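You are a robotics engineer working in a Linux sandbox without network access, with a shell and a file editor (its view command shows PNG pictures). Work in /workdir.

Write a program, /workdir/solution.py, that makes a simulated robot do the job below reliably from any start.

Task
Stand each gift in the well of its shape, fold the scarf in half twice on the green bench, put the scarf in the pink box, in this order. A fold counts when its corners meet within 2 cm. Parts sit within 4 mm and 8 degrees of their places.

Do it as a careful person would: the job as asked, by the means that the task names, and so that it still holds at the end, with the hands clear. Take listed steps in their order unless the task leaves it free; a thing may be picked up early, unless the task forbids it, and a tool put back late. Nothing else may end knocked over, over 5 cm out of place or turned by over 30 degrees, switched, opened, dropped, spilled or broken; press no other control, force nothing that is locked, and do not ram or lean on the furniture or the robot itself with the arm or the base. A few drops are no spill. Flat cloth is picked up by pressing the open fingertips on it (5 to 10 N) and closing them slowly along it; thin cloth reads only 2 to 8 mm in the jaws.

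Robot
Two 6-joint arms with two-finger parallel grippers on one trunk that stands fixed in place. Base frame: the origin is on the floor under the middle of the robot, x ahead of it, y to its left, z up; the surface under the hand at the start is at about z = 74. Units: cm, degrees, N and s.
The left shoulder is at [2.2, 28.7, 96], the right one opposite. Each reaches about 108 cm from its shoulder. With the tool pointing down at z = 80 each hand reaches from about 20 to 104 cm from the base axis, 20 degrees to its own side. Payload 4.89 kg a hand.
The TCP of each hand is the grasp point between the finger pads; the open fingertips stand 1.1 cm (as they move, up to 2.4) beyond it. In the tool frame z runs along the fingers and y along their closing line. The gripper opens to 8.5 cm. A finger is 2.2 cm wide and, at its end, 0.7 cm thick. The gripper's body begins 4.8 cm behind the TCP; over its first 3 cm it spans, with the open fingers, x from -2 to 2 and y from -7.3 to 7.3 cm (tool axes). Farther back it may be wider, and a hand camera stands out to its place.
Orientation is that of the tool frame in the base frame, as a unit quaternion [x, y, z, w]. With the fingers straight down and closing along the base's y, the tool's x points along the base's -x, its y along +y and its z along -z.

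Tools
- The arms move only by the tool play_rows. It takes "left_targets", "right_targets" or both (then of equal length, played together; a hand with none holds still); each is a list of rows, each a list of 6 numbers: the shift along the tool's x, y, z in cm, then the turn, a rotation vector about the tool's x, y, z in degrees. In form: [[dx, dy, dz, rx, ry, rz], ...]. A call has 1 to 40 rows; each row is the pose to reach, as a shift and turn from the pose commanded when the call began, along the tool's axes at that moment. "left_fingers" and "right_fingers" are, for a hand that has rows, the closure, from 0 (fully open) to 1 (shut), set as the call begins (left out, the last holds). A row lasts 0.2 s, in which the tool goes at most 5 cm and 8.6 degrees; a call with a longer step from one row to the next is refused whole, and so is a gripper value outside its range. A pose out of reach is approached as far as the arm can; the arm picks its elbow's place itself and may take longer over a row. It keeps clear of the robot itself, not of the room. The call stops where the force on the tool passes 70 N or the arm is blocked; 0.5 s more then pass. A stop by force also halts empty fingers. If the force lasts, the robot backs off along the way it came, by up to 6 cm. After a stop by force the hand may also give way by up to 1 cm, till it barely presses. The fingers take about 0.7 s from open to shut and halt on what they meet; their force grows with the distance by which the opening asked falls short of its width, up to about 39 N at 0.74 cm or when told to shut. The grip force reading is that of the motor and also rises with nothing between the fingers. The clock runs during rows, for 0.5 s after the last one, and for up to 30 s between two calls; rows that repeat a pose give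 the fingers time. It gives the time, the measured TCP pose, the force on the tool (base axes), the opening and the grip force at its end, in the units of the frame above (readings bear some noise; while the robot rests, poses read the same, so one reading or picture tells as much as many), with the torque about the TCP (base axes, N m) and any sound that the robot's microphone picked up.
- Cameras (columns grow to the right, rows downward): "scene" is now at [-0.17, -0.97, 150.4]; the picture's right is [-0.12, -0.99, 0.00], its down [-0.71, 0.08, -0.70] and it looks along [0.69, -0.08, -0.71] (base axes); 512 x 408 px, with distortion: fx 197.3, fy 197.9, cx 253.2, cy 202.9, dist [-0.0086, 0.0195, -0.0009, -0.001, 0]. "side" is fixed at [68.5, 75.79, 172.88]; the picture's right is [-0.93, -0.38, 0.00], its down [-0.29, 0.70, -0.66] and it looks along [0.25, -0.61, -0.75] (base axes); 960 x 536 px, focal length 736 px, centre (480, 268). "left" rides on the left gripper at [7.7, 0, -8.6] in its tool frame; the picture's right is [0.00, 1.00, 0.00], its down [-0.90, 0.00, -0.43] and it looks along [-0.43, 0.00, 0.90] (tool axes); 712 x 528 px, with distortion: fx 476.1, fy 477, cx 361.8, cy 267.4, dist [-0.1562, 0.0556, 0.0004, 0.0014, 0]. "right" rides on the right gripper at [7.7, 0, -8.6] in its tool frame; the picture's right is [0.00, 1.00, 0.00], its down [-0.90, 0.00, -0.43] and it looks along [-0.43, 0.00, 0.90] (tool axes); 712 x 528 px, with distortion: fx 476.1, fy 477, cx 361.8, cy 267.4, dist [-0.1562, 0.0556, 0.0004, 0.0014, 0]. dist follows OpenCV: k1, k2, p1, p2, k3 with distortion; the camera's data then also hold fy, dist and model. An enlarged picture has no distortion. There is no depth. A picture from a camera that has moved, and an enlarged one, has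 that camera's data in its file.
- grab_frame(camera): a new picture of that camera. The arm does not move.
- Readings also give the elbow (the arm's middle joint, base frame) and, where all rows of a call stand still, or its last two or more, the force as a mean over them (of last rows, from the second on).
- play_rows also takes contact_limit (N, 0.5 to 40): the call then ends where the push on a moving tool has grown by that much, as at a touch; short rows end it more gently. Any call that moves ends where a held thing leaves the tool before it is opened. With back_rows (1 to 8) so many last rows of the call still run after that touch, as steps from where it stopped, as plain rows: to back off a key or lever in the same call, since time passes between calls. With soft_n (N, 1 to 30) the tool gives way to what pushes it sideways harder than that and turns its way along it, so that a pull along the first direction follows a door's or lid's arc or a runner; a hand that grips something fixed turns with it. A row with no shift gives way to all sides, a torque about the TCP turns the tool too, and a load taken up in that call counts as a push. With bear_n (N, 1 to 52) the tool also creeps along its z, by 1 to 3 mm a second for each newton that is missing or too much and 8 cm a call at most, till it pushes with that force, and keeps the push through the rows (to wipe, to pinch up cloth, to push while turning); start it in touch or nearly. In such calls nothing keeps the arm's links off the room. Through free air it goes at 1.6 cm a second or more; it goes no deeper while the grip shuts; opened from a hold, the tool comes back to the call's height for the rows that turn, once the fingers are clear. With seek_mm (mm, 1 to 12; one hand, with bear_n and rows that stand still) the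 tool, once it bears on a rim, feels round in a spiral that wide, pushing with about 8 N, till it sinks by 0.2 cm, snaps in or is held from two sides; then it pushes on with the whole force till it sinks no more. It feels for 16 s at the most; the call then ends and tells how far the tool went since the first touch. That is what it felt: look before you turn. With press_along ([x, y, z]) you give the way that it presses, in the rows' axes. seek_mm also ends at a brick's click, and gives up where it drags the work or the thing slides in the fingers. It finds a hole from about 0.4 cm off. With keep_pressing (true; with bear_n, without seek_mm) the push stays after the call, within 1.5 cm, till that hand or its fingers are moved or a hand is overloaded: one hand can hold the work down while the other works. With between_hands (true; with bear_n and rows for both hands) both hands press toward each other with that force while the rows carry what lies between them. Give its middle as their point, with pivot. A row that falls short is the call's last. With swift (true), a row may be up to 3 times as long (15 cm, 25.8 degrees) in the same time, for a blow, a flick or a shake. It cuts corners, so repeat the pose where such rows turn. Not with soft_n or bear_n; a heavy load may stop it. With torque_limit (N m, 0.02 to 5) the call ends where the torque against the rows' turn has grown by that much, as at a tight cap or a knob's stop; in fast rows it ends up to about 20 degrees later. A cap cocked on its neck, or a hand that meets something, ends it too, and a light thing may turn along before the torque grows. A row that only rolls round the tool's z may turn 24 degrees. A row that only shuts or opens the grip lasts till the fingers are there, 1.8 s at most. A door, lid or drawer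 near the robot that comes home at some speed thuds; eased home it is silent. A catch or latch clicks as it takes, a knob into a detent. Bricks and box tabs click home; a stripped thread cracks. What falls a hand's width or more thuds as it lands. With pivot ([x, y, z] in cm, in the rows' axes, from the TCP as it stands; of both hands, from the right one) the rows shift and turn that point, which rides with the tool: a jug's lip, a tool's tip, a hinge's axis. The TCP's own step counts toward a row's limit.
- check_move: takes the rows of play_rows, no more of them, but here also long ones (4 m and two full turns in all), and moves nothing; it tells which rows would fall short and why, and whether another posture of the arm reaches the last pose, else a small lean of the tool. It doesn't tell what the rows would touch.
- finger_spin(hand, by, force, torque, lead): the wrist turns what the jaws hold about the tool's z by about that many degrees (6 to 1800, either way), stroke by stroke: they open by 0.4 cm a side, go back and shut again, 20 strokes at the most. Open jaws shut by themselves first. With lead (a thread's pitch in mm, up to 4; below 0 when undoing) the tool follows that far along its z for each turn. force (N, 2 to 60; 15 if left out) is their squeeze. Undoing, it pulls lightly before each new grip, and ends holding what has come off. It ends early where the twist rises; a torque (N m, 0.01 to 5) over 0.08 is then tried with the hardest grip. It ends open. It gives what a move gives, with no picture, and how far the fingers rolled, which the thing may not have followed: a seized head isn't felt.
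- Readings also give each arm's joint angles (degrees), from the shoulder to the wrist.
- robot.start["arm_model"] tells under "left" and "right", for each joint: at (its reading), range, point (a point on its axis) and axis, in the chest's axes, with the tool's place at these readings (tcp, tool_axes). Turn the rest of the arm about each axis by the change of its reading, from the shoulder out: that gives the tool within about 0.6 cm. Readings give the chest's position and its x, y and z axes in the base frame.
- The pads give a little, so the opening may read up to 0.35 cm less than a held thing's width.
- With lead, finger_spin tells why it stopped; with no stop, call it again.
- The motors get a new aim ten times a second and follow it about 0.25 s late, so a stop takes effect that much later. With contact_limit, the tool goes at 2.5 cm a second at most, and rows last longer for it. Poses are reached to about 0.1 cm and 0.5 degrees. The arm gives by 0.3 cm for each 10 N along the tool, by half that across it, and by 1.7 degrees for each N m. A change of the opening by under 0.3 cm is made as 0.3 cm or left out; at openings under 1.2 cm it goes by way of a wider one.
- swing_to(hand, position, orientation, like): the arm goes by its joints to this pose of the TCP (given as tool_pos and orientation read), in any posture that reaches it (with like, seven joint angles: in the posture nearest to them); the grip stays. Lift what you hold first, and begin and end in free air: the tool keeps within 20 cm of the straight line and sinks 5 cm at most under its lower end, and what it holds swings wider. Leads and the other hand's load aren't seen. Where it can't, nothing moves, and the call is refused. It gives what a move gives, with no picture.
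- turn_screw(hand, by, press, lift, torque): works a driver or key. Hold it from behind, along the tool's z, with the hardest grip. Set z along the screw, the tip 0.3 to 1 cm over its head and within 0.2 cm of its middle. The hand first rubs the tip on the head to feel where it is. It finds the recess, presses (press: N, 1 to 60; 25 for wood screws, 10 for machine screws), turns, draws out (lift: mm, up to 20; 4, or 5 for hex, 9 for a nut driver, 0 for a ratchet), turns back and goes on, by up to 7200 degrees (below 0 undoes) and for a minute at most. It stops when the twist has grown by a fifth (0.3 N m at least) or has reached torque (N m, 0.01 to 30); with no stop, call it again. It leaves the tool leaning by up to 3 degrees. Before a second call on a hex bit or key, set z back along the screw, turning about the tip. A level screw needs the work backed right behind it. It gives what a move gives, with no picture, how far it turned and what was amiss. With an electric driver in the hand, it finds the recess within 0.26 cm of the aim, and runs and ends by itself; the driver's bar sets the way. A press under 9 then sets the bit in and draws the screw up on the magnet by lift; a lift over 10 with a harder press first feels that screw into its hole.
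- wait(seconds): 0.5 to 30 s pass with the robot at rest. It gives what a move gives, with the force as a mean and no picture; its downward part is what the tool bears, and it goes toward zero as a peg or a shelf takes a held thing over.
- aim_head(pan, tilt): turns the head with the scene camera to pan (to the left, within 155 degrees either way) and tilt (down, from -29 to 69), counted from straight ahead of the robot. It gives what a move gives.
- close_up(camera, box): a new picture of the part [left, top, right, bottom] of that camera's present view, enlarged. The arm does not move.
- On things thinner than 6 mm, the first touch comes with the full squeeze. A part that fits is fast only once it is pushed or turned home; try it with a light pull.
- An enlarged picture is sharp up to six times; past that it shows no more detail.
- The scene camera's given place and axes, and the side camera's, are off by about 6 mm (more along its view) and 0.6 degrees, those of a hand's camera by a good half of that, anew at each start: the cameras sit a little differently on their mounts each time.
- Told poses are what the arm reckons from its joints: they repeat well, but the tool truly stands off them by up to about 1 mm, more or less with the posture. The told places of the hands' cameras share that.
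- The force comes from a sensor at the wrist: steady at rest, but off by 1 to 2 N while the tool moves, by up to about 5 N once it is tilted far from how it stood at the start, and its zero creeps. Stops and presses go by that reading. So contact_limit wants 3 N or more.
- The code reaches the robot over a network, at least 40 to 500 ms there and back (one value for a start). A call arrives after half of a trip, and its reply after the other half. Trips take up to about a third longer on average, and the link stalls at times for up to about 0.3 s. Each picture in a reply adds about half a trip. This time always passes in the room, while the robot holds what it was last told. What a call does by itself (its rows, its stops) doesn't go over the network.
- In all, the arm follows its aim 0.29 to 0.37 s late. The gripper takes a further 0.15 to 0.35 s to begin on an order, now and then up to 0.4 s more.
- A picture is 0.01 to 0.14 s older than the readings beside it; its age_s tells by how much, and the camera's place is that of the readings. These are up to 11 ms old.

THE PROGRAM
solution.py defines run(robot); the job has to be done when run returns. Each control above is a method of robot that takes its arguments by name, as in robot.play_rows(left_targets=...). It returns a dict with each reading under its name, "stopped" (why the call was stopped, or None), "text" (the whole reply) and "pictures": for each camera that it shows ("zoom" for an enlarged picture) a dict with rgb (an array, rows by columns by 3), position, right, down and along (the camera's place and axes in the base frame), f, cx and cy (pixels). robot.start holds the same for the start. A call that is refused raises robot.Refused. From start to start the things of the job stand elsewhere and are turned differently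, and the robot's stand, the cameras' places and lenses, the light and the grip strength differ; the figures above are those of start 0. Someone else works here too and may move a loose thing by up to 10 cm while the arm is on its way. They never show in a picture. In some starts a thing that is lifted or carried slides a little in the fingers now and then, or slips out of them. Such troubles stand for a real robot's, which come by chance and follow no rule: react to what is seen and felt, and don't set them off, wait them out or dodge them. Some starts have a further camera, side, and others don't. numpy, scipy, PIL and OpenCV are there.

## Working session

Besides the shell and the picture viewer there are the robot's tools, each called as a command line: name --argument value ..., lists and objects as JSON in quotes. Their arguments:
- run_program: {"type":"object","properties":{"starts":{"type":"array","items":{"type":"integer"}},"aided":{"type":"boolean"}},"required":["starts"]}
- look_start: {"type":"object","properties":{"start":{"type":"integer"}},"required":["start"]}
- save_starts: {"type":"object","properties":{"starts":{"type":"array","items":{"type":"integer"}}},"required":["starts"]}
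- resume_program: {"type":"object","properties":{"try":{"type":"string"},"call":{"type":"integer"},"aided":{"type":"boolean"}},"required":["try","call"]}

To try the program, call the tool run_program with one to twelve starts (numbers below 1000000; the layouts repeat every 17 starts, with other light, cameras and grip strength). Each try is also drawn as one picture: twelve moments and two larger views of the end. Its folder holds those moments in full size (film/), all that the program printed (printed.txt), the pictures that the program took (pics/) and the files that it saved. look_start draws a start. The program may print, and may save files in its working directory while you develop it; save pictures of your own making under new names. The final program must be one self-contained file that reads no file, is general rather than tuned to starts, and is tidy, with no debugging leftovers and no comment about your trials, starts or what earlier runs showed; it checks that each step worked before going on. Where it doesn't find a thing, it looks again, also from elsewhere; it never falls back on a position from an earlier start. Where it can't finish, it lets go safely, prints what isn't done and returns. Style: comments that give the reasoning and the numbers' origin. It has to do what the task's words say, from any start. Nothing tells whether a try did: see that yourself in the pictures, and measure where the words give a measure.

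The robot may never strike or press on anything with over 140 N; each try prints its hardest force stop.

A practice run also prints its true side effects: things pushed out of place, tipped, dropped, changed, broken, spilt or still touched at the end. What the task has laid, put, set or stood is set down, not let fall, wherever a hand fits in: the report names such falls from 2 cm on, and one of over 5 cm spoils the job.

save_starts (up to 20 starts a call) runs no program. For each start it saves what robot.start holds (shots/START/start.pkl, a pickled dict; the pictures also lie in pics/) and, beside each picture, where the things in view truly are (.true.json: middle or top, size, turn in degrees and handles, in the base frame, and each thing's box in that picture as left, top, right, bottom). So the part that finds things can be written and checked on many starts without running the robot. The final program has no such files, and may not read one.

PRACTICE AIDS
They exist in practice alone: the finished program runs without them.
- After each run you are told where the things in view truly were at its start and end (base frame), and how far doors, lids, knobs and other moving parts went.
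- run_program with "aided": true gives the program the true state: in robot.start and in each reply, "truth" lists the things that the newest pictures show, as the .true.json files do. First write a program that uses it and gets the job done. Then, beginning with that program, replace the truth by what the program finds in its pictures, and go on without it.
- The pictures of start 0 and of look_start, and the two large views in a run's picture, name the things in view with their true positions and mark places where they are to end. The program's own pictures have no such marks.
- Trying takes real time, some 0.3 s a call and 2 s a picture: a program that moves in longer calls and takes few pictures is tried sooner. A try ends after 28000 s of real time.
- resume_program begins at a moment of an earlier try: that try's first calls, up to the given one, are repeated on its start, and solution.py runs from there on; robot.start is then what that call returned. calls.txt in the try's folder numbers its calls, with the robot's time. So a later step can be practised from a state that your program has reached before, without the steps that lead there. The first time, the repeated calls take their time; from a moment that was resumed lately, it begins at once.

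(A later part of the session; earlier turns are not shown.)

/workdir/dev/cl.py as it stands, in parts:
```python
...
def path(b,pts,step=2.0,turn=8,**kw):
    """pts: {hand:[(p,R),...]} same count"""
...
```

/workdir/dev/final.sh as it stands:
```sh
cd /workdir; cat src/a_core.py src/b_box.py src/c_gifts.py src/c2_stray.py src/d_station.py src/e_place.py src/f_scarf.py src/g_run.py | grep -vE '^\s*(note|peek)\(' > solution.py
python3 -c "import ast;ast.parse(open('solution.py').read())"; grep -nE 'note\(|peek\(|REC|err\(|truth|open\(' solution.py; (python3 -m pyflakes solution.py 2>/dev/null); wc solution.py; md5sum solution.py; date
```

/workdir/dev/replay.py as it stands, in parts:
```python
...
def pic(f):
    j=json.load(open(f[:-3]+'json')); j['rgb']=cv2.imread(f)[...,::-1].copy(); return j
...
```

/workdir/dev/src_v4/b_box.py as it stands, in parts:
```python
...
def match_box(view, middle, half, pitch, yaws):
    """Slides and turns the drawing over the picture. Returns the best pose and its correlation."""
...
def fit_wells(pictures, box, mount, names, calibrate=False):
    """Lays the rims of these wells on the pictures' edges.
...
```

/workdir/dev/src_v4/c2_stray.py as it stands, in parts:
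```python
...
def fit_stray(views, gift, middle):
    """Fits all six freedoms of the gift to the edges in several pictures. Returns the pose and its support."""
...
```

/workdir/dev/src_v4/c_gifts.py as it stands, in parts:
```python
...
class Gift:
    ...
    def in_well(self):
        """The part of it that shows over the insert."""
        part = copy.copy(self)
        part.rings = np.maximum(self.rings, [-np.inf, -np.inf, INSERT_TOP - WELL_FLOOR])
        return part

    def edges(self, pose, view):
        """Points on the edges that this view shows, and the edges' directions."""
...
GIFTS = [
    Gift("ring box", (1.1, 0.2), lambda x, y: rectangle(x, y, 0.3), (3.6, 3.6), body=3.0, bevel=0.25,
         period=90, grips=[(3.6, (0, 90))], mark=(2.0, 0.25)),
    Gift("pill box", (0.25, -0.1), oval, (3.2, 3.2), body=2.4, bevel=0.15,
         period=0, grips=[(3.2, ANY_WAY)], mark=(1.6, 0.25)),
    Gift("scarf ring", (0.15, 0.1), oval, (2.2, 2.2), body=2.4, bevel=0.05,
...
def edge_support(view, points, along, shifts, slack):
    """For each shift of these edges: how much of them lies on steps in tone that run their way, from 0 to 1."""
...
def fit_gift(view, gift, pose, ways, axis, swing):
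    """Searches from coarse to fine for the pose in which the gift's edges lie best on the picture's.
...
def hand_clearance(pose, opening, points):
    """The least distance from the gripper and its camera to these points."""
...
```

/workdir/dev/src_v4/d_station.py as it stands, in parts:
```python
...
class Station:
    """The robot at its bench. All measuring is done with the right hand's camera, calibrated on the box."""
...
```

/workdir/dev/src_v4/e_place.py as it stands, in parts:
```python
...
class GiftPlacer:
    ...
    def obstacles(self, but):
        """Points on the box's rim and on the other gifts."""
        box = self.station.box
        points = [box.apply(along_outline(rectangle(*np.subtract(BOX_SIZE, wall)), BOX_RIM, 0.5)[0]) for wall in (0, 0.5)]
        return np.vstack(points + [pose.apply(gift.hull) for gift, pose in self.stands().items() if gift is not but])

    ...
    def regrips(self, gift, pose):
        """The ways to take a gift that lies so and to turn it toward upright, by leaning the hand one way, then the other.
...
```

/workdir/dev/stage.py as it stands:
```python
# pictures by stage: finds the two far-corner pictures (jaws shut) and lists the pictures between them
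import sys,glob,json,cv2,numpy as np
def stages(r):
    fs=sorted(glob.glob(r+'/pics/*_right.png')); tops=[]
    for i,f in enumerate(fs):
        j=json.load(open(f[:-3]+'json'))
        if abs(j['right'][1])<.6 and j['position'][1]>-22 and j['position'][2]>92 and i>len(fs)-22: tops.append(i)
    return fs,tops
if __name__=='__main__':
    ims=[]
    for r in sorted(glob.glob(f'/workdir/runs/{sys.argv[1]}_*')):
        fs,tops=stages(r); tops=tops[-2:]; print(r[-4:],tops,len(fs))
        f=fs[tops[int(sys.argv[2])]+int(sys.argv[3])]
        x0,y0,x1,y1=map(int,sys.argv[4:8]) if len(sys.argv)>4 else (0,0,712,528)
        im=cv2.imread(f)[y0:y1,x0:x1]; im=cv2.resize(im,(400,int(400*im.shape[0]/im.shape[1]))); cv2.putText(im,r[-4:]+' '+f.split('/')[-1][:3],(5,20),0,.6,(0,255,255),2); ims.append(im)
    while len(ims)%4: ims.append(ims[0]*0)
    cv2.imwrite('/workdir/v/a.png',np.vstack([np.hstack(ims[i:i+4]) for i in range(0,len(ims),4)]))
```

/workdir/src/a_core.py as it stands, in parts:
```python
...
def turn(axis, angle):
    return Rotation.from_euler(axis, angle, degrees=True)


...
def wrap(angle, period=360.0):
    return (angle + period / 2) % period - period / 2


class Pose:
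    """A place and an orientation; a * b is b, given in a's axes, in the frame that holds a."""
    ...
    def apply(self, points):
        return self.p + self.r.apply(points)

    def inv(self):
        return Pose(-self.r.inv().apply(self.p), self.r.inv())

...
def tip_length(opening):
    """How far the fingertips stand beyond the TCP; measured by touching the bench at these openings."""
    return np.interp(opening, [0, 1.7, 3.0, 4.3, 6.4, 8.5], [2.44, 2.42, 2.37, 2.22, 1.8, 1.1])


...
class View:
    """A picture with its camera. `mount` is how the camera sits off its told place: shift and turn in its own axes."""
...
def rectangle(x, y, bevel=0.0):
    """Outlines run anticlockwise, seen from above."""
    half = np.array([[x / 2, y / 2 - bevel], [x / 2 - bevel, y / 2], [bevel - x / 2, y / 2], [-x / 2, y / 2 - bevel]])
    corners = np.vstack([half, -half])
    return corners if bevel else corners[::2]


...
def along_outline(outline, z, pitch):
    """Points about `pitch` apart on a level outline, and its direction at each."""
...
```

```bash
cd /workdir; ls runs | tail -30; ls runs/089_*; cat runs/089_*/log.txt | cut -c1-260; cat dev/r5005.py; cat dev/pm.py
```

```text
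086_start2047
086_start2053
086_start2056
086_start3009
086_start3010
086_start3012
086_start4016
086_start4020
087_start1773
087_start2042
087_start2044
087_start2047
087_start2053
087_start2054
087_start3010
087_start3020
087_start4020
088_start5001
088_start5002
088_start5003
088_start5004
088_start5005
088_start5006
088_start5007
088_start5008
088_start5009
088_start5010
088_start5011
088_start5012
089_start5005
calls.txt
film
film.png
log.txt
p000.pkl
p001.pkl
p002.pkl
p003.pkl
p004.pkl
pics
printed.txt
solution.py
begin [-0.06  0.19  4.23] [-0.   -0.   -0.55] [0.1, -0.1, -0.1] [0.04, 0.0, -0.01] 1.79 None
      {'name': 'scent bottle', 'centre': [89.7, -38.0, 81.6], 'size': [3.8, 1.8, 4.3], 'yaw': 90.0, 'tilt': 1, 'foot_top_z': [79.4, 83.8]}
      {'name': 'pink box', 'top': [84.0, -17.5, 74.4], 'size': [24.0, 23.8], 'yaw': -90.0}
      {'name': 'pink box', 'centre': [84.0, -23.5, 75.5], 'size': [36.7, 24.5, 3.0], 'yaw': -90.0, 'tilt': 0, 'foot_top_z': [74.0, 77.0]}
   mv {'step': 1} [0.  0.  1.5] -> [ 0.02 -0.04  1.5 ] [-0.   -0.   -0.06] [-0.2, -0.4, 0.9] None
   mv {} [0.  0.  1.5] -> [ 0.01 -0.04  1.49] [-0.   -0.   -0.06] [0.0, -0.5, 1.4] None
   mv {} [0.  0.  1.5] -> [-0.06  0.04  1.51] [-0.08 -0.08 -0.06] [-0.6, -1.3, 0.6] None
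   mv {} [0.  0.  1.5] -> [0.03 0.06 1.5 ] [-0.   -0.   -0.06] [-0.1, -0.6, 0.6] None
above [0.03 0.06 1.5 ] [-0.   -0.   -0.06] [-0.1, -0.6, 0.6] [0.1, -0.01, -0.01] 1.76 None
      {'name': 'scent bottle', 'centre': [89.8, -38.2, 77.4], 'size': [3.8, 1.8, 4.3], 'yaw': 89.0, 'tilt': 0, 'foot_top_z': [75.2, 79.5]}
      {'name': 'pink box', 'top': [84.0, -17.5, 74.4], 'size': [24.0, 23.8], 'yaw': -90.0}
      {'name': 'pink box', 'centre': [84.0, -23.5, 75.5], 'size': [36.7, 24.5, 3.0], 'yaw': -90.0, 'tilt': 0, 'foot_top_z': [74.0, 77.0]}
   mv {'step': 0.2, 'contact_limit': 4} [ 0.   0.  -0.8] -> [0.03 0.04 1.5 ] [-0.   -0.   -0.06] [-0.2, -0.8, 1.5] stopped in row 3 (right hand): the force on the tool changed by as much as was asked; the commanded pose now lies on the row's line, as far along
down [0.03 0.04 1.5 ] [-0.   -0.   -0.06] [-0.2, -0.8, 1.5] [0.1, -0.01, -0.01] 1.76 stopped in row 3 (right hand): the force on the tool changed by as much as was asked; the commanded pose now lies on the row's line, as far along as the tool got
      {'name': 'scent bottle', 'centre': [89.8, -38.3, 77.3], 'size': [3.8, 1.8, 4.3], 'yaw': 89.0, 'tilt': 0, 'foot_top_z': [75.2, 79.5]}
      {'name': 'pink box', 'top': [84.0, -17.5, 74.4], 'size': [24.0, 23.8], 'yaw': -90.0}
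      {'name': 'pink box', 'centre': [84.0, -23.5, 75.5], 'size': [36.7, 24.5, 3.0], 'yaw': -90.0, 'tilt': 0, 'foot_top_z': [74.0, 77.0]}
   mv {'step': 1} [-0.   -0.13  1.5 ] -> [-0.04 -0.14  1.5 ] [ 0.    0.16 -0.06] [-0.5, 1.2, -0.1] None
   mv {} [-0.   -0.13  1.5 ] -> [-0.04 -0.13  1.51] [-0.08  0.24 -0.06] [-0.8, -0.1, 0.0] None
   mv {} [-0.   -0.13  1.5 ] -> [ 0.06 -0.14  1.5 ] [-0.08 -0.24  0.42] [-1.0, -0.5, -0.6] None
   mv {} [-0.   -0.13  1.5 ] -> [-0.07 -0.12  1.5 ] [ 0.33  0.32 -0.06] [-0.5, -0.1, 0.3] None
above [-0.07 -0.12  1.5 ] [ 0.33  0.32 -0.06] [-0.5, -0.1, 0.3] [0.08, -0.02, 0.0] 1.76 None
      {'name': 'scent bottle', 'centre': [89.8, -38.5, 77.4], 'size': [3.8, 1.8, 4.3], 'yaw': 89.0, 'tilt': 0, 'foot_top_z': [75.2, 79.5]}
      {'name': 'pink box', 'top': [84.0, -17.6, 74.4], 'size': [24.0, 23.8], 'yaw': -90.0}
      {'name': 'pink box', 'centre': [84.0, -23.6, 75.5], 'size': [36.7, 24.5, 3.0], 'yaw': -90.0, 'tilt': 0, 'foot_top_z': [74.0, 77.0]}
   mv {'step': 0.2, 'contact_limit': 4} [-0.   -0.13 -0.8 ] -> [-0.05 -0.12  1.5 ] [ 0.33  0.32 -0.06] [0.3, -0.4, 0.2] stopped in row 3 (right hand): the force on the tool changed by as much as was asked; the commanded pose now lies on the row's line, as far 
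down [-0.05 -0.12  1.5 ] [ 0.33  0.32 -0.06] [0.3, -0.4, 0.2] [0.1, 0.03, 0.0] 1.76 stopped in row 3 (right hand): the force on the tool changed by as much as was asked; the commanded pose now lies on the row's line, as far along as the tool got
      {'name': 'scent bottle', 'centre': [89.8, -38.5, 77.4], 'size': [3.8, 1.8, 4.3], 'yaw': 89.0, 'tilt': 1, 'foot_top_z': [75.2, 79.5]}
      {'name': 'pink box', 'top': [84.0, -17.6, 74.4], 'size': [24.0, 23.8], 'yaw': -90.0}
      {'name': 'pink box', 'centre': [84.0, -23.6, 75.5], 'size': [36.7, 24.5, 3.0], 'yaw': -90.0, 'tilt': 0, 'foot_top_z': [74.0, 77.0]}
import sys,glob,os
sys.path.insert(0,'/workdir/dev')
from replay import *
r='/workdir/runs/088_start5005'
P=lambda k: pic(f'{r}/pics/{k:03d}_right.png')
box,_=S.match_box(S.View(pic(r+'/pics/000_scene.png')),[85,0,74],(45,60),1.0,range(0,360,8))
box,m=S.match_box(S.View(P(5)),box.p,(14,14),.4,box.yaw+np.arange(-24,25,2))
box,mount,found=S.fit_wells([P(k) for k in (8,15,17,20)],box,np.zeros(6),list(S.WELLS),True)
print(box.p,box.yaw,mount,found)
for ids in ((164,168,171),(206,),(224,),(283,286,289)):
    b,_,f=S.fit_wells([P(k) for k in ids],box+([-2.5,0,0] if ids[0]==283 else [0,0,0]),mount,list(S.WELLS)); print(ids,b.p-box.p,b.yaw-box.yaw,f)
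cam=S.Pose([59.6,-22.04,102.01])
j=json.load(open(r+'/pics/000_right.json')); print(j)
g=S.GIFTS[5]
pose,s=S.fit_gift(S.View(P(212),mount),g,S.Pose([64.6,-46.4,74],S.turn('z',46+90)),1.5*S.LEVEL_WAYS,S.UP,90); print('hover',pose.p,pose.yaw,s)
v=S.View(P(221),mount)
camin=S.Pose(S.CAMERA,S.Rotation.from_matrix(np.array([[0,1,0],[-.9026,0,-.4305],[-.4305,0,.9026]]).T))
hand=v.told*camin.inv(); print('hand',hand.p,hand.yaw,hand.tilt)
p2,s=S.fit_gift(v,g,pose,[.8*S.heading(hand.yaw)],S.UP,0); print('grip',p2.p,s)
for d in np.arange(-.9,.91,.1):
    q=pose+d*S.heading(hand.yaw); print(round(d,1),round(float(S.edge_support(v,*g.edges(q,v),np.zeros((1,3)),.05)[0]),2),end='; ')
held=hand.inv()*p2; print('\nheld',held.p,(held).yaw)
v=S.View(P(224),mount); hand=v.told*camin.inv()
p3,s=S.fit_gift(v,g,hand*held+-.6*S.UP,[.9*S.UP],S.UP,0); print('slid',(hand*held).p,p3.p,s,p3.yaw, 'well',(box*S.Pose([*S.WELLS[g.name][0],S.WELL_FLOOR])).p)
for d in np.arange(-1.5,.31,.1):
    q=hand*held+d*S.UP; print(round(d,1),round(float(S.edge_support(v,*g.edges(q,v),np.zeros((1,3)),.05)[0]),2),end='; ')
import sys
from PIL import Image, ImageDraw
d=sys.argv[1]; ids=sys.argv[2].split(','); cols=int(sys.argv[3]) if len(sys.argv)>3 else 3
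s=float(sys.argv[4]) if len(sys.argv)>4 else 0.75
w,h=int(712*s),int(528*s)
M=Image.new('RGB',(w*cols,h*-(-len(ids)//cols)))
for i,k in enumerate(ids):
    im=Image.open(f'{d}/pics/{int(k):03d}_right.png').convert('RGB').resize((w,h))
    ImageDraw.Draw(im).text((4,4),k,fill=(255,255,0))
    M.paste(im,(w*(i%cols),h*(i//cols)))
M.save('/tmp/pm.png')
```

```bash
cd /workdir; d=$(ls -d runs/088_*5005*); ls $d; head -5 $d/calls.txt; wc -l $d/calls.txt; head -30 $d/printed.txt; grep -h "slid " runs/*/log.txt | grep -v None | awk '{print $2}' | sort -n | awk '{a[NR]=$1} END{print NR; for(i=1;i<=10;i++) printf "%s ", a[i]; print ""; for(i=NR-40;i<=NR;i++) printf "%s ", a[i]; print ""}'
```

```text
calls.txt
film
film.png
pics
printed.txt
solution.py
1 2.9 s play_rows
2 3.1 s check_move
3 5.1 s play_rows
4 5.2 s grab_frame
5 5.4 s check_move
2673 runs/088_start5005/calls.txt
Trying again, as a move was stopped: stopped in row 15 (right hand): the held thing left the tool; the commanded pose is now the measured one.
Trying again, as a move was stopped: stopped in row 22 (right hand): the held thing left the tool; the commanded pose is now the measured one.
Trying again, as the lipstick case is not where it was seen.
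Trying again, as the lipstick case is lost.
Trying again, as the lipstick case is not where it was seen.
Trying again, as the lipstick case is lost.
Trying again, as the lipstick case is not where it was seen.
Trying again, as the lipstick case is lost.
Trying again, as the lipstick case is not where it was seen.
Trying again, as the lipstick case is lost.
Trying again, as the lipstick case is not where it was seen.
Trying again, as the lipstick case is lost.
Trying again, as the lipstick case is not where it was seen.
Trying again, as the lipstick case is lost.
Trying again, as the lipstick case is not where it was seen.
Trying again, as the lipstick case is lost.
Trying again, as the lipstick case is not where it was seen.
Trying again, as the lipstick case is lost.
Trying again, as the lipstick case is not where it was seen.
Trying again, as the lipstick case is lost.
Trying again, as the lipstick case is not where it was seen.
Trying again, as the lipstick case is lost.
Trying again, as the lipstick case is not where it was seen.
Trying again, as the lipstick case is lost.
Trying again, as the lipstick case is not where it was seen.
Trying again, as the lipstick case is lost.
Trying again, as the lipstick case is not where it was seen.
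Trying again, as the lipstick case is lost.
Trying again, as the lipstick case is not where it was seen.
Trying again, as the lipstick case is lost.
211
-0.42 -0.32 -0.28 -0.27 -0.25 -0.23 -0.23 -0.23 -0.23 -0.22 
0.02 0.02 0.02 0.02 0.02 0.02 0.02 0.02 0.03 0.03 0.03 0.03 0.03 0.03 0.03 0.03 0.03 0.03 0.03 0.03 0.03 0.05 0.05 0.05 0.07 0.07 0.07 0.07 0.07 0.07 0.08 0.1 0.15 0.15 0.23 0.25 0.27 0.3 0.3 0.37 0.52 
```

```bash
cd /workdir; cat dev/replay.py; sh dev/final.sh; python3 dev/pm.py runs/089_start5005 $(ls runs/089_start5005/pics | grep right.png | sed 's/_.*//' | tr '\n' ',' | sed 's/,$//') 3 0.7; ls runs/089_start5005/pics | head -20; ls -d runs/*/ | wc -l; for d in runs/0[4-8]*; do n=$(ls $d/p[0-9]*.pkl 2>/dev/null | wc -l); s=$(grep -c "  slid [-0-9]" $d/log.txt 2>/dev/null); [ "$s" != "0" -a -n "$s" ] && echo $d $n $s; done
```

```text
import sys,glob,json,cv2,numpy as np,importlib.util,pickle,os
sys.path.insert(0,'/workdir/dev')
from stage import stages
sp=importlib.util.spec_from_file_location('sol',os.environ.get('SOL','/workdir/solution.py')); S=importlib.util.module_from_spec(sp); sp.loader.exec_module(S)
np.set_printoptions(precision=2,suppress=True,linewidth=200)
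def pic(f):
    j=json.load(open(f[:-3]+'json')); j['rgb']=cv2.imread(f)[...,::-1].copy(); return j
def setup(r):
    fs,tops=stages(r); fs=[f for f in fs if not f.endswith('000_right.png')]; fs,tops=stages(r); tops=tops[-2:]
    st=S.Station.__new__(S.Station); st.level=74.0
    c=r+'/cal.pkl'
    if not os.path.exists(c):
        box,_=S.match_box(S.View(pic(r+'/pics/000_scene.png')),[85,0,74],(45,60),1.0,range(0,360,8))
        k=[i for i,f in enumerate(fs) if abs(pic(f)['right'][0])>.9][0] if 1 else 0
        box,m=S.match_box(S.View(pic(fs[k-2])),box.p,(14,14),.4,box.yaw+np.arange(-24,25,2))
        box,mount,found=S.fit_wells([pic(f) for f in fs[k-1:k+3]],box,np.zeros(6),list(S.WELLS),True)
        pickle.dump((box.p,box.yaw,mount,found),open(c,'wb'))
    p,yaw,st.mount,found=pickle.load(open(c,'rb')); st.box=S.Pose(p,S.turn('z',yaw))
    st.park=lambda h:None
    F=S.ScarfFolder.__new__(S.ScarfFolder); F.station=st
    q=[]
    st.look_at=lambda *a:S.View(pic(q.pop(0)),st.mount)
    # the edge picture: straight down, before the first fold
    e=[i for i,f in enumerate(fs[:tops[0]]) if pic(f)['along'][2]<-.999 and pic(f)['position'][2]>108][-1]
    q[:]=[fs[e]]; F.frame=F.find_edge()
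    return F,fs,tops,q,e
if __name__=='__main__':
  for r in sorted(glob.glob(f'/workdir/runs/{sys.argv[1]}')):
    F,fs,tops,q,e=setup(r); print(r[-4:],F.frame.p)
    for a,b in ((e+1,tops[0]),(tops[0]+1,tops[1]),(tops[1]+1,tops[1]+3)):
        q[:]=fs[a:b]
        while q:
            n=q[0][-13:-10]
            try: p=F.measure(np.zeros(3))
            except IndexError: print('  ran out'); break
            print('  ',n,p.pose.p[:2],'yaw %.1f  %.2f x %.2f'%(p.pose.yaw,p.depth,p.width),'L',p.corners['left'][:2],'R',p.corners['right'][:2],'hem',p.hem.p[:2],'%.1f'%p.hem.yaw)
 1438  9788 78187 solution.py
aba241a363a2385ba6634ee6ad862749  solution.py
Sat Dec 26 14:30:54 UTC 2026
225_right.json
225_right.png
230_right.json
230_right.png
232_right.json
232_right.png
237_right.json
237_right.png
239_right.json
239_right.png
225
runs/044_start1758 222 6
runs/046_start1735 75 7
runs/046_start1760 75 7
runs/058_start1771 77 7
runs/058_start1773 62 7
runs/058_start1780 73 7
runs/058_start1783 68 7
runs/064_start2040 64 7
runs/064_start2042 65 7
runs/064_start2044 68 7
runs/064_start2046 72 7
runs/064_start2047 66 7
runs/064_start2048 74 7
runs/064_start2050 65 7
runs/064_start2053 81 7
runs/064_start2054 72 7
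runs/064_start2056 80 7
```

View /tmp/pm.png

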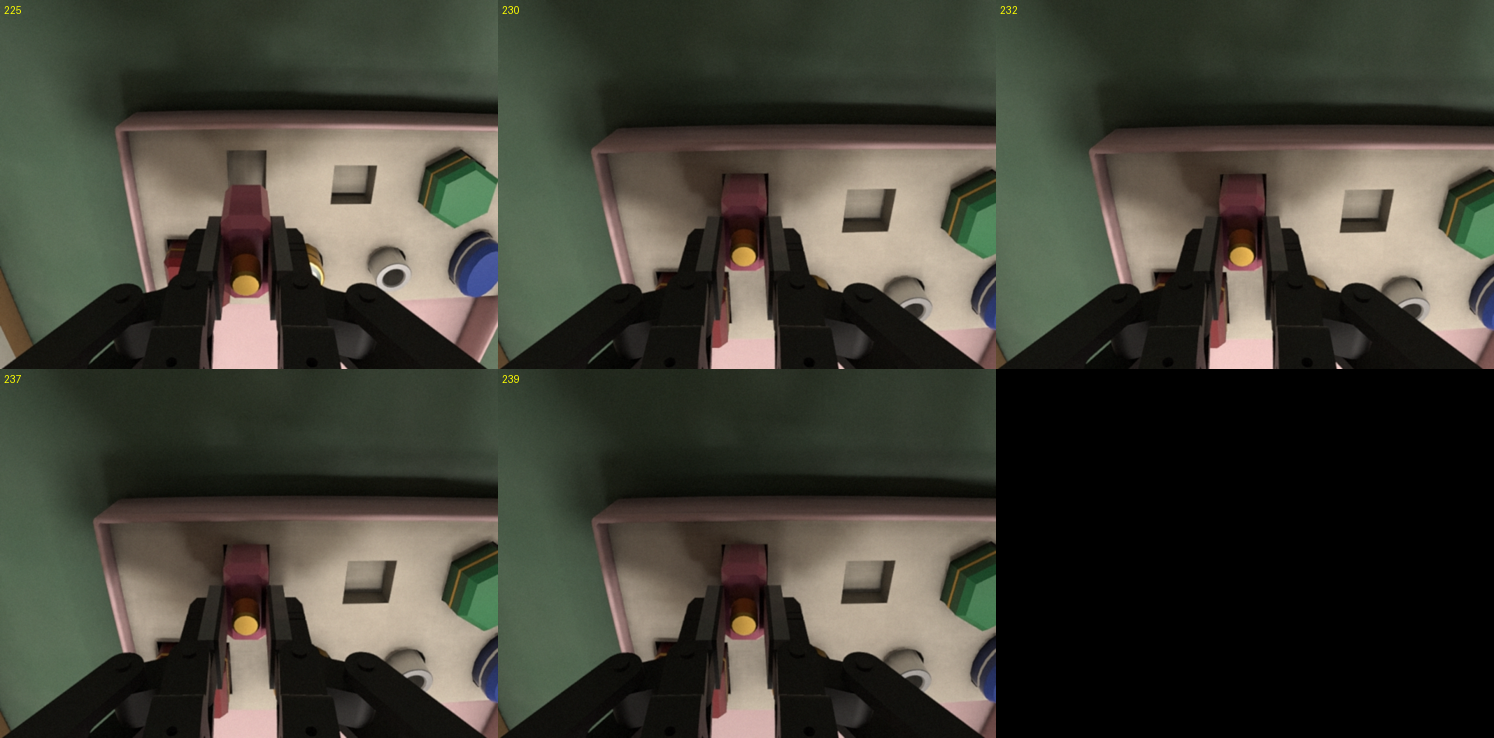

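```bash
cd /workdir; cat > dev/sl2.py <<'E'
import sys,glob,os,pickle
sys.path.insert(0,'/workdir/dev')
from replay import *
def load(f):
    d=pickle.load(open(f,'rb')); d['pic']['rgb']=cv2.imdecode(d['pic']['rgb'],1)[...,::-1].copy(); return d
camin=S.Pose(S.CAMERA,S.Rotation.from_matrix(np.array([[0,1,0],[-.9026,0,-.4305],[-.4305,0,.9026]]).T))
g=S.GIFTS[5]; held=None
for f in sorted(glob.glob('/workdir/runs/089_start5005/p0*.pkl')):
    d=load(f); v=S.View(d['pic'],d['mount']); hand=v.told*camin.inv()
    if held is None: held=hand.inv()*S.Pose([89.77,-37.98,79.43],S.turn('z',-179.49))
    for gg in (g,g.in_well()):
        p,s=S.fit_gift(v,gg,hand*held+-1.05*S.UP,[1.35*S.UP],S.UP,0)
        print(f[-8:],'drop %.2f sup %.2f'%((hand*held).p[2]-p.p[2],s),p.p)
    print('   ',' '.join('%.2f'%S.edge_support(v,*g.edges(hand*held+-x*S.UP,v),np.zeros((1,3)),.08)[0] for x in np.arange(-.3,2.5,.15)))
E
python3 dev/sl2.py; python3 - <<'E'
import pickle,glob
for f in sorted(glob.glob('/workdir/runs/064_start2040/p0*.pkl'))[:30]:
    d=pickle.load(open(f,'rb')); print(f[-8:],d['tag'],d['truth'] is not None)
E
head -40 runs/064_start2040/log.txt | cut -c1-200
```

```text
p000.pkl drop 0.05 sup 0.38 [ 89.77 -37.98  79.38]
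p000.pkl drop 0.08 sup 0.38 [ 89.77 -37.98  79.35]
    0.35 0.39 0.42 0.40 0.33 0.29 0.34 0.32 0.34 0.35 0.34 0.31 0.29 0.25 0.25 0.25 0.26 0.24 0.29
p001.pkl drop 1.68 sup 0.43 [ 89.88 -38.13  75.03]
p001.pkl drop 1.72 sup 0.43 [ 89.88 -38.13  74.99]
    0.32 0.34 0.38 0.38 0.38 0.38 0.36 0.35 0.35 0.33 0.33 0.35 0.36 0.41 0.38 0.31 0.29 0.30 0.28
p002.pkl drop 0.25 sup 0.37 [ 89.88 -38.16  76.46]
p002.pkl drop 1.72 sup 0.46 [ 89.88 -38.16  75.  ]
    0.33 0.34 0.36 0.38 0.40 0.38 0.35 0.37 0.37 0.32 0.32 0.35 0.36 0.40 0.37 0.31 0.30 0.30 0.26
p003.pkl drop 1.70 sup 0.41 [ 89.81 -38.33  75.02]
p003.pkl drop 1.75 sup 0.44 [ 89.81 -38.33  74.97]
    0.31 0.35 0.36 0.37 0.39 0.37 0.34 0.36 0.33 0.30 0.31 0.34 0.35 0.40 0.38 0.30 0.26 0.24 0.21
p004.pkl drop 1.75 sup 0.41 [ 89.82 -38.33  74.98]
p004.pkl drop 1.70 sup 0.45 [ 89.82 -38.33  75.03]
    0.32 0.35 0.37 0.36 0.39 0.40 0.33 0.35 0.33 0.32 0.32 0.35 0.37 0.41 0.40 0.29 0.26 0.25 0.23
p000.pkl sight_box survey True
p001.pkl survey <module> _run_code True
p002.pkl survey <module> _run_code True
p003.pkl survey <module> _run_code True
p004.pkl search place_all True
p005.pkl search place_all True
p006.pkl search place_all True
p007.pkl approach place place_all True
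p008.pkl pick_up place place_all True
p009.pkl slid place place_all True
p010.pkl place place_all True
p011.pkl approach place place_all True
p012.pkl pick_up place place_all True
p013.pkl slid place place_all True
p014.pkl place place_all True
p015.pkl approach place place_all True
p016.pkl pick_up place place_all True
p017.pkl slid place place_all True
p018.pkl place place_all True
p019.pkl approach place place_all True
p020.pkl pick_up place place_all True
p021.pkl slid place place_all True
p022.pkl place place_all True
p023.pkl approach place place_all True
p024.pkl pick_up place place_all True
p025.pkl slid place place_all True
p026.pkl place place_all True
p027.pkl approach place place_all True
p028.pkl pick_up place place_all True
p029.pkl slid place place_all True
cal [ 84.02 -18.44  73.96] -0.09964253959837119 [ 0.33  0.01  0.18  0.07 -0.19 -0.2 ] 0.9851694915254238 73.96
  hover ring box 0.57 [-0.15  0.27  0.  ] err [ 0.    0.02 -0.04] tilt 0
ring box t 43.1 3.6 -1 0
  grip 3.6 0.44 [0.  0.  3.5] err [ 0.01  0.05 -0.04] tilt 0
  slid 0.02 0.51 err [ 0.02  0.03 -0.08] tilt 0
  in 0 0 True [-0.    0.05  0.  ] [0.2, -0.7, 1.2]
  sits ring box 0.61 [-0.05  0.1   0.  ] 0.0 err [-0.04  0.08 -0.04] tilt 0
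  hover pill box 0.56 [-0.07 -0.08  0.  ] err [ 0.03  0.03 -0.04] tilt 0
pill box t 75.6 3.2 0 0
  grip 3.16 0.53 [0.07 0.   3.57] err [ 0.03 -0.04 -0.04] tilt 0
  slid 0.02 0.48 err [ 0.01  0.04 -0.05] tilt 0
  in 0 0 True [-0.01 -0.04  0.01] [0.6, -0.4, 0.8]
  sits pill box 0.6 [-0.06  0.05  0.  ] 0.0 err [-0.06  0.04 -0.04] tilt 0
  hover scarf ring 0.59 [-0.05  0.    0.  ] err [-0.08  0.07 -0.04] tilt 0
scarf ring t 107.7 2.2 0 0
  grip 2.2 0.5 [-0.04  0.    3.62] err [ 0.03 -0.02 -0.04] tilt 0
  slid 0.02 0.35 err [ 0.04  0.03 -0.05] tilt 0
  in 0 0 True [-0.02 -0.01  0.  ] [-0.8, 0.3, 1.4]
  sits scarf ring 0.5 [0. 0. 0.] 0.0 err [ 0.    0.01 -0.04] tilt 0
  hover locket box 0.59 [0.03 0.   0.  ] err [ 0.03  0.03 -0.04] tilt 0
locket box t 136.5 2.8 77 90
  grip 2.8 0.46 [-0.05  0.    3.56] err [ 0.07 -0.01 -0.04] tilt 0
  slid -0.05 0.47 err [ 0.01 -0.01  0.04] tilt 1
  in 0 0 True [ 0.04 -0.02  0.  ] [-0.3, 0.3, 1.6]
  sits locket box 0.55 [ 0.03 -0.13  0.  ] -2.2 err [ 0.04 -0.11 -0.04] tilt 0
  hover brooch box 0.62 [-0.02  0.    0.  ] err [ 0.03  0.02 -0.09] tilt 0
brooch box t 165.8 3.46 -14 90
  grip 3.48 0.64 [-0.02  0.    3.48] err [ 0.09  0.03 -0.09] tilt 0
  slid 0.0 0.56 err [ 0.1   0.08 -0.01] tilt 0
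  in 0 0 True [ 0.01 -0.04  0.01] [0.2, 0.1, 1.7]
  sits brooch box 0.61 [ 0.05 -0.08  0.  ] -1.1 err [0.04 0.03 0.01] tilt 0
  hover scent bottle 0.57 [-0.02 -0.12  0.  ] err [ 0.05 -0.07 -0.09] tilt 0
scent bottle t 195.8 1.8 80 90
  grip 1.8 0.41 [-0.02  0.    3.67] err [ 0.06  0.07 -0.09] tilt 0
  slid 0.07 0.46 err [ 0.04  0.03 -0.1 ] tilt 0
  in 0 0 True [ 0.02  0.02 -0.01] [0.2, -0.5, 2.0]
  sits scent bottle 0.59 [ 0.1  -0.11  0.  ] 0.0 err [-0.01 -0.02  0.01] tilt 0
  hover lipstick case 0.64 [ 0.07 -0.1   0.  ] err [ 0.02  0.02 -0.04] tilt 0
lipstick case t 225.1 2.1 -13 0
  grip 2.12 0.54 [ 0.02 -0.    5.7 ] err [ 0.01  0.03 -0.04] tilt 0
```

```bash
cd /workdir; r=runs/088_start5005; ls $r/pics | grep png | sed 's/_right.png//' | awk '$1>=224 && $1<=400' | tr '\n' ' '; sed -n 270,345p $r/calls.txt | tr '\n' ';'; python3 dev/pm.py $r 283,286,289,292,295,298 3 0.7; grep -h "  in " runs/0[4-8]*/log.txt | grep -v "in box" | awk '{print $2,$3}' | sort | uniq -c
```

```text
224 280 283 286 289 292 296 299 302 305 308 324 327 330 334 341 344 347 350 353 357 360 363 378 381 384 387 391 394 270 352.2 s play_rows;271 352.2 s grab_frame;272 352.3 s check_move;273 355.4 s play_rows;274 355.4 s grab_frame;275 359.7 s check_move;276 359.8 s check_move;277 362.9 s play_rows;278 364.1 s play_rows;279 366.5 s play_rows;280 372.2 s play_rows;281 377.2 s play_rows;282 378.2 s play_rows;283 379.5 s play_rows;284 381.3 s play_rows;285 381.4 s check_move;286 382.4 s play_rows;287 385.4 s play_rows;288 385.5 s grab_frame;289 385.6 s check_move;290 388.6 s play_rows;291 388.7 s grab_frame;292 388.8 s check_move;293 391.8 s play_rows;294 391.9 s grab_frame;295 396.1 s check_move;296 396.1 s check_move;297 398.4 s play_rows;298 398.4 s grab_frame;299 399.8 s play_rows;300 401.2 s play_rows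;301 401.3 s check_move;302 402.3 s play_rows;303 405.4 s play_rows;304 405.5 s grab_frame;305 405.7 s check_move;306 407.8 s play_rows;307 407.8 s grab_frame;308 408.1 s check_move;309 411.1 s play_rows;310 411.2 s grab_frame;311 411.3 s check_move;312 414.3 s play_rows;313 414.4 s grab_frame;314 414.5 s check_move;315 417.5 s play_rows;316 417.6 s grab_frame;317 417.8 s check_move;318 422.4 s play_rows;319 422.5 s grab_frame;320 422.6 s check_move;321 425.6 s play_rows;322 425.7 s grab_frame;323 425.8 s check_move;324 428.8 s play_rows;325 428.9 s grab_frame;326 432.0 s check_move;327 432.1 s check_move;328 436.4 s play_rows;329 437.8 s play_rows;330 440.4 s play_rows;331 441.7 s play_rows;332 447.5 s play_rows;333 449.9 s play_rows;334 451.2 s play_rows;335 453.0 s play_rows;336 453.1 s check_move;337 454.1 s play_rows;338 457.6 s play_rows;339 457.6 s grab_frame;340 457.7 s check_move;341 460.8 s play_rows;342 460.8 s grab_frame;343 460.9 s check_move;344 464.0 s play_rows;345 464.1 s grab_frame;      4 -0.13 0
      1 -0.28 0
      1 -0.45 0
      2 0 -0.12
    118 0 0
      2 0 0.12
      8 0.13 0
      1 0.28 0
      1 0.45 0Traceback (most recent call last):
  File "/workdir/dev/pm.py", line 8, in <module>
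    im=Image.open(f'{d}/pics/{int(k):03d}_right.png').convert('RGB').resize((w,h))
       ~~~~~~~~~~^^^^^^^^^^^^^^^^^^^^^^^^^^^^^^^^^^^^
    fp = builtins.open(filename, "rb")
FileNotFoundError: [Errno 2] No such file or directory: 'runs/088_start5005/pics/295_right.png'
```

```bash
cd /workdir; r=runs/088_start5005; python3 dev/pm.py $r 296,299,302,305,308,324,327,330,334,341,344,347 4 0.55
```

```text
(no output)
```

View /tmp/pm.png

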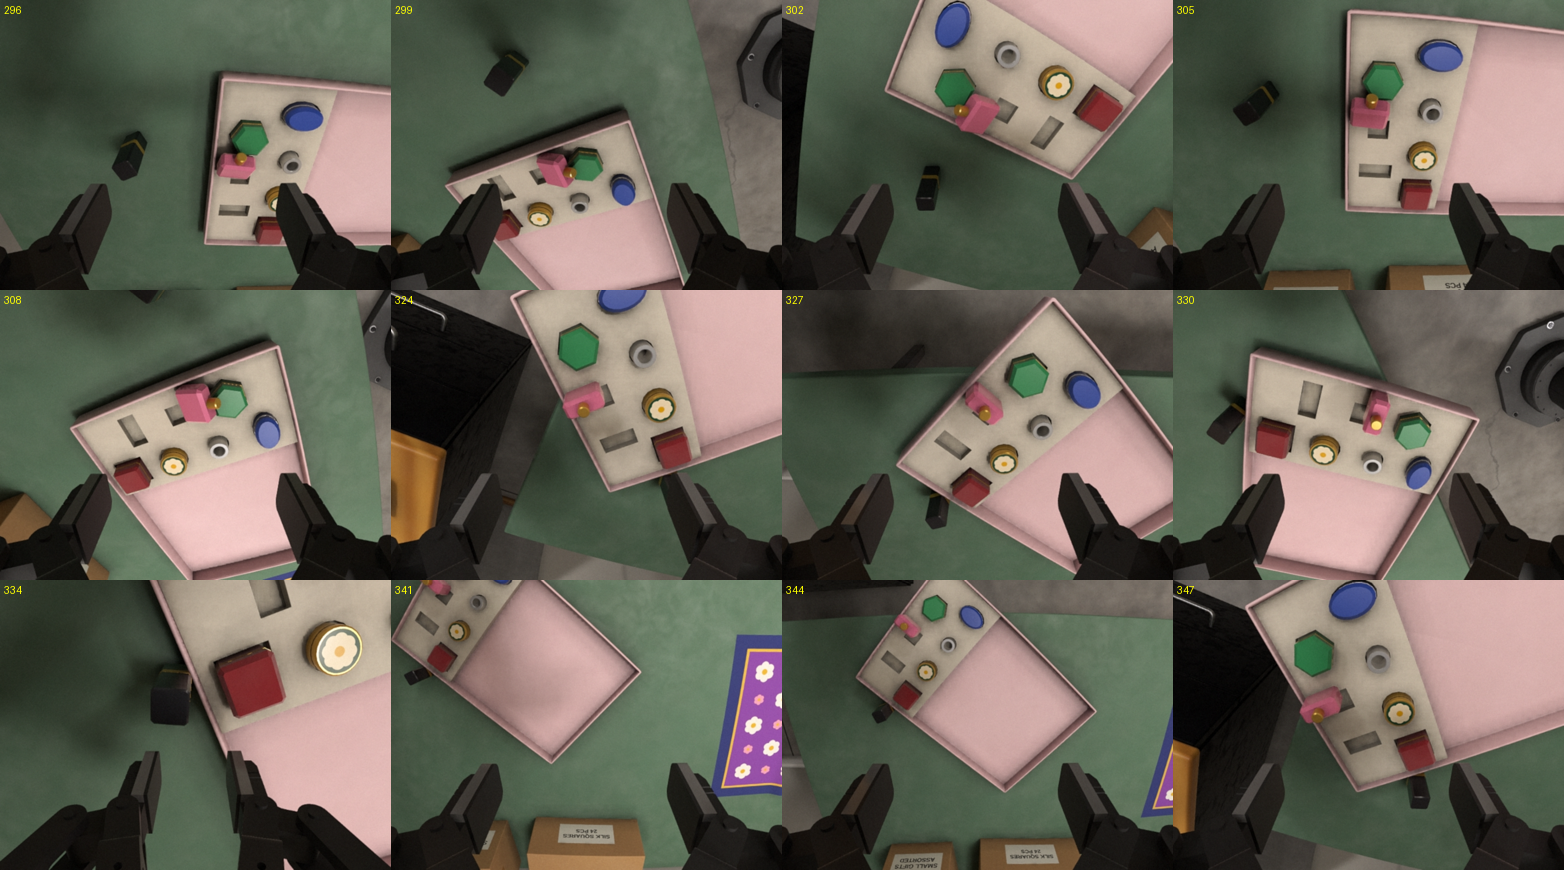

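```bash
cd /workdir; cat > dev/r5005b.py <<'E'
import sys,glob,os
sys.path.insert(0,'/workdir/dev')
from replay import *
r='/workdir/runs/088_start5005'
P=lambda k: pic(f'{r}/pics/{k:03d}_right.png')
box,_=S.match_box(S.View(pic(r+'/pics/000_scene.png')),[85,0,74],(45,60),1.0,range(0,360,8))
box,m=S.match_box(S.View(P(5)),box.p,(14,14),.4,box.yaw+np.arange(-24,25,2))
box,mount,found=S.fit_wells([P(k) for k in (8,15,17,20)],box,np.zeros(6),list(S.WELLS),True)
b,m=S.match_box(S.View(P(280),mount),box.p,(14,14),.4,box.yaw+np.arange(-24,25,2)); print(box.p,b.p,b.yaw,m)
b,_,f=S.fit_wells([P(k) for k in (283,286,289)],b,mount,list(S.WELLS)); print(b.p,b.yaw,f)
st=S.Station.__new__(S.Station); st.level=74.0; st.box=b; st.arms=None
G=S.GiftPlacer(st); G.seated=S.GIFTS[:5]; g=S.GIFTS[5]
views=[S.View(P(k),mount) for k in (302,305,308)]
pose,s=S.fit_stray(views,g,b.apply([-1.8,-16,4])); print(b.inv().apply(pose.apply(g.middle)),pose.tilt,b.r.inv().apply(pose.r.apply(S.UP)),s)
rim=np.vstack([b.apply(S.along_outline(S.rectangle(*np.subtract(S.BOX_SIZE,w)),S.BOX_RIM,0.5)[0]) for w in (0,.5)])
for merit,width,pick,lean in sorted(G.regrips(g,pose),key=lambda x:-x[0])[:25]:
    x,y,z=pick.inv().apply(rim).T; m=(np.abs(x)<1.1)&(np.abs(y)<width/2+.7)
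    print('%.2f w %.1f yaw %.0f lean %.0f -> %.0f'%(merit,width,S.wrap(pick.yaw-180),180-pick.tilt,lean),'tips',b.inv().apply(pick.apply([0,0,S.tip_length(width)])),'clear %.2f rim %.2f'%(S.hand_clearance(pick,width+1.4,G.obstacles(g)),S.hand_clearance(pick,width+1.4,rim)),'between depth',(S.tip_length(width)-z[m]).max(initial=-9).round(2),'minx',np.abs(x[m&(z<S.tip_length(width))]).min(initial=9).round(2))
E
python3 dev/r5005b.py
```

```text
[ 84.04 -23.41  74.  ] [ 80.71 -25.17  74.  ] -4.043812794976342 0.6747985482215881
[ 80.61 -25.18  74.  ] -3.610832867259807 0.6384180790960452
[ -2.54 -16.12   3.24] 62.110341752275126 [-0.88 -0.04  0.47] 0.41816607
-0.57 w 3.9 yaw 0 lean 15 -> -47 tips [ -2.46 -16.11   2.95] clear 0.00 rim 0.00 between depth 0.29 minx 0.1
-0.57 w 3.9 yaw 0 lean 0 -> -60 tips [ -2.54 -16.12   2.64] clear 0.00 rim 0.00 between depth 0.36 minx 0.1
-0.57 w 3.9 yaw 0 lean 30 -> -32 tips [ -2.39 -16.11   2.98] clear 0.00 rim 0.00 between depth 0.64 minx 0.02
-1.27 w 4.4 yaw -15 lean 0 -> -60 tips [ -2.54 -16.12   2.64] clear 0.00 rim 0.00 between depth 0.36 minx 0.01
-1.27 w 4.4 yaw -15 lean 15 -> -46 tips [ -2.46 -16.13   2.95] clear 0.00 rim 0.00 between depth 0.33 minx 0.07
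-1.27 w 4.4 yaw -15 lean 30 -> -31 tips [ -2.39 -16.15   2.98] clear 0.00 rim 0.00 between depth 0.59 minx 0.04
-1.43 w 4.6 yaw 15 lean 0 -> -60 tips [ -2.54 -16.12   2.64] clear 0.00 rim 0.00 between depth 0.36 minx 0.11
-1.43 w 4.6 yaw 15 lean 15 -> -46 tips [ -2.46 -16.09   2.95] clear 0.00 rim 0.00 between depth 0.28 minx 0.05
-1.43 w 4.6 yaw 15 lean 30 -> -31 tips [ -2.4  -16.07   2.98] clear 0.00 rim 0.00 between depth 0.51 minx 0.02
-1.46 w 3.9 yaw 0 lean 0 -> 28 tips [ -2.54 -16.12   2.64] clear 0.00 rim 0.00 between depth 0.36 minx 0.1
-1.46 w 3.9 yaw 0 lean 15 -> 13 tips [ -2.62 -16.12   2.95] clear 0.00 rim 0.00 between depth 0.3 minx 0.04
-1.47 w 3.9 yaw 0 lean 30 -> -2 tips [ -2.69 -16.13   2.98] clear 0.00 rim 0.00 between depth 0.54 minx 0.03
-1.57 w 3.9 yaw 0 lean 45 -> -17 tips [ -2.54 -16.12   3.24] clear 0.00 rim 0.00 between depth 0.65 minx 0.45
-1.67 w 3.9 yaw 0 lean 60 -> -32 tips [ -2.28 -16.1    3.39] clear 0.00 rim 0.00 between depth 1.02 minx 0.54
-2.16 w 4.4 yaw -15 lean 15 -> 14 tips [ -2.61 -16.1    2.95] clear 0.00 rim 0.00 between depth 0.32 minx 0.05
-2.16 w 4.4 yaw -15 lean 0 -> 29 tips [ -2.54 -16.12   2.64] clear 0.00 rim 0.00 between depth 0.36 minx 0.01
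-2.17 w 4.4 yaw -15 lean 30 -> -1 tips [ -2.69 -16.09   2.98] clear 0.00 rim 0.00 between depth 0.58 minx 0.11
-2.27 w 4.4 yaw -15 lean 45 -> -16 tips [ -2.54 -16.12   3.24] clear 0.00 rim 0.00 between depth 0.65 minx 0.51
-2.32 w 4.6 yaw 15 lean 15 -> 14 tips [ -2.61 -16.14   2.95] clear 0.00 rim 0.00 between depth 0.34 minx 0.13
-2.32 w 4.6 yaw 15 lean 0 -> 29 tips [ -2.54 -16.12   2.64] clear 0.00 rim 0.00 between depth 0.36 minx 0.11
-2.33 w 4.6 yaw 15 lean 30 -> -1 tips [ -2.68 -16.17   2.98] clear 0.00 rim 0.00 between depth 0.62 minx 0.22
-2.37 w 4.4 yaw -15 lean 60 -> -31 tips [ -2.28 -16.17   3.39] clear 0.00 rim 0.00 between depth 1.01 minx 0.54
-2.43 w 4.6 yaw 15 lean 45 -> -16 tips [ -2.54 -16.12   3.24] clear 0.00 rim 0.00 between depth 0.69 minx 0.36
-2.53 w 4.6 yaw 15 lean 60 -> -31 tips [ -2.29 -16.04   3.39] clear 0.00 rim 0.00 between depth 1.05 minx 0.5
```

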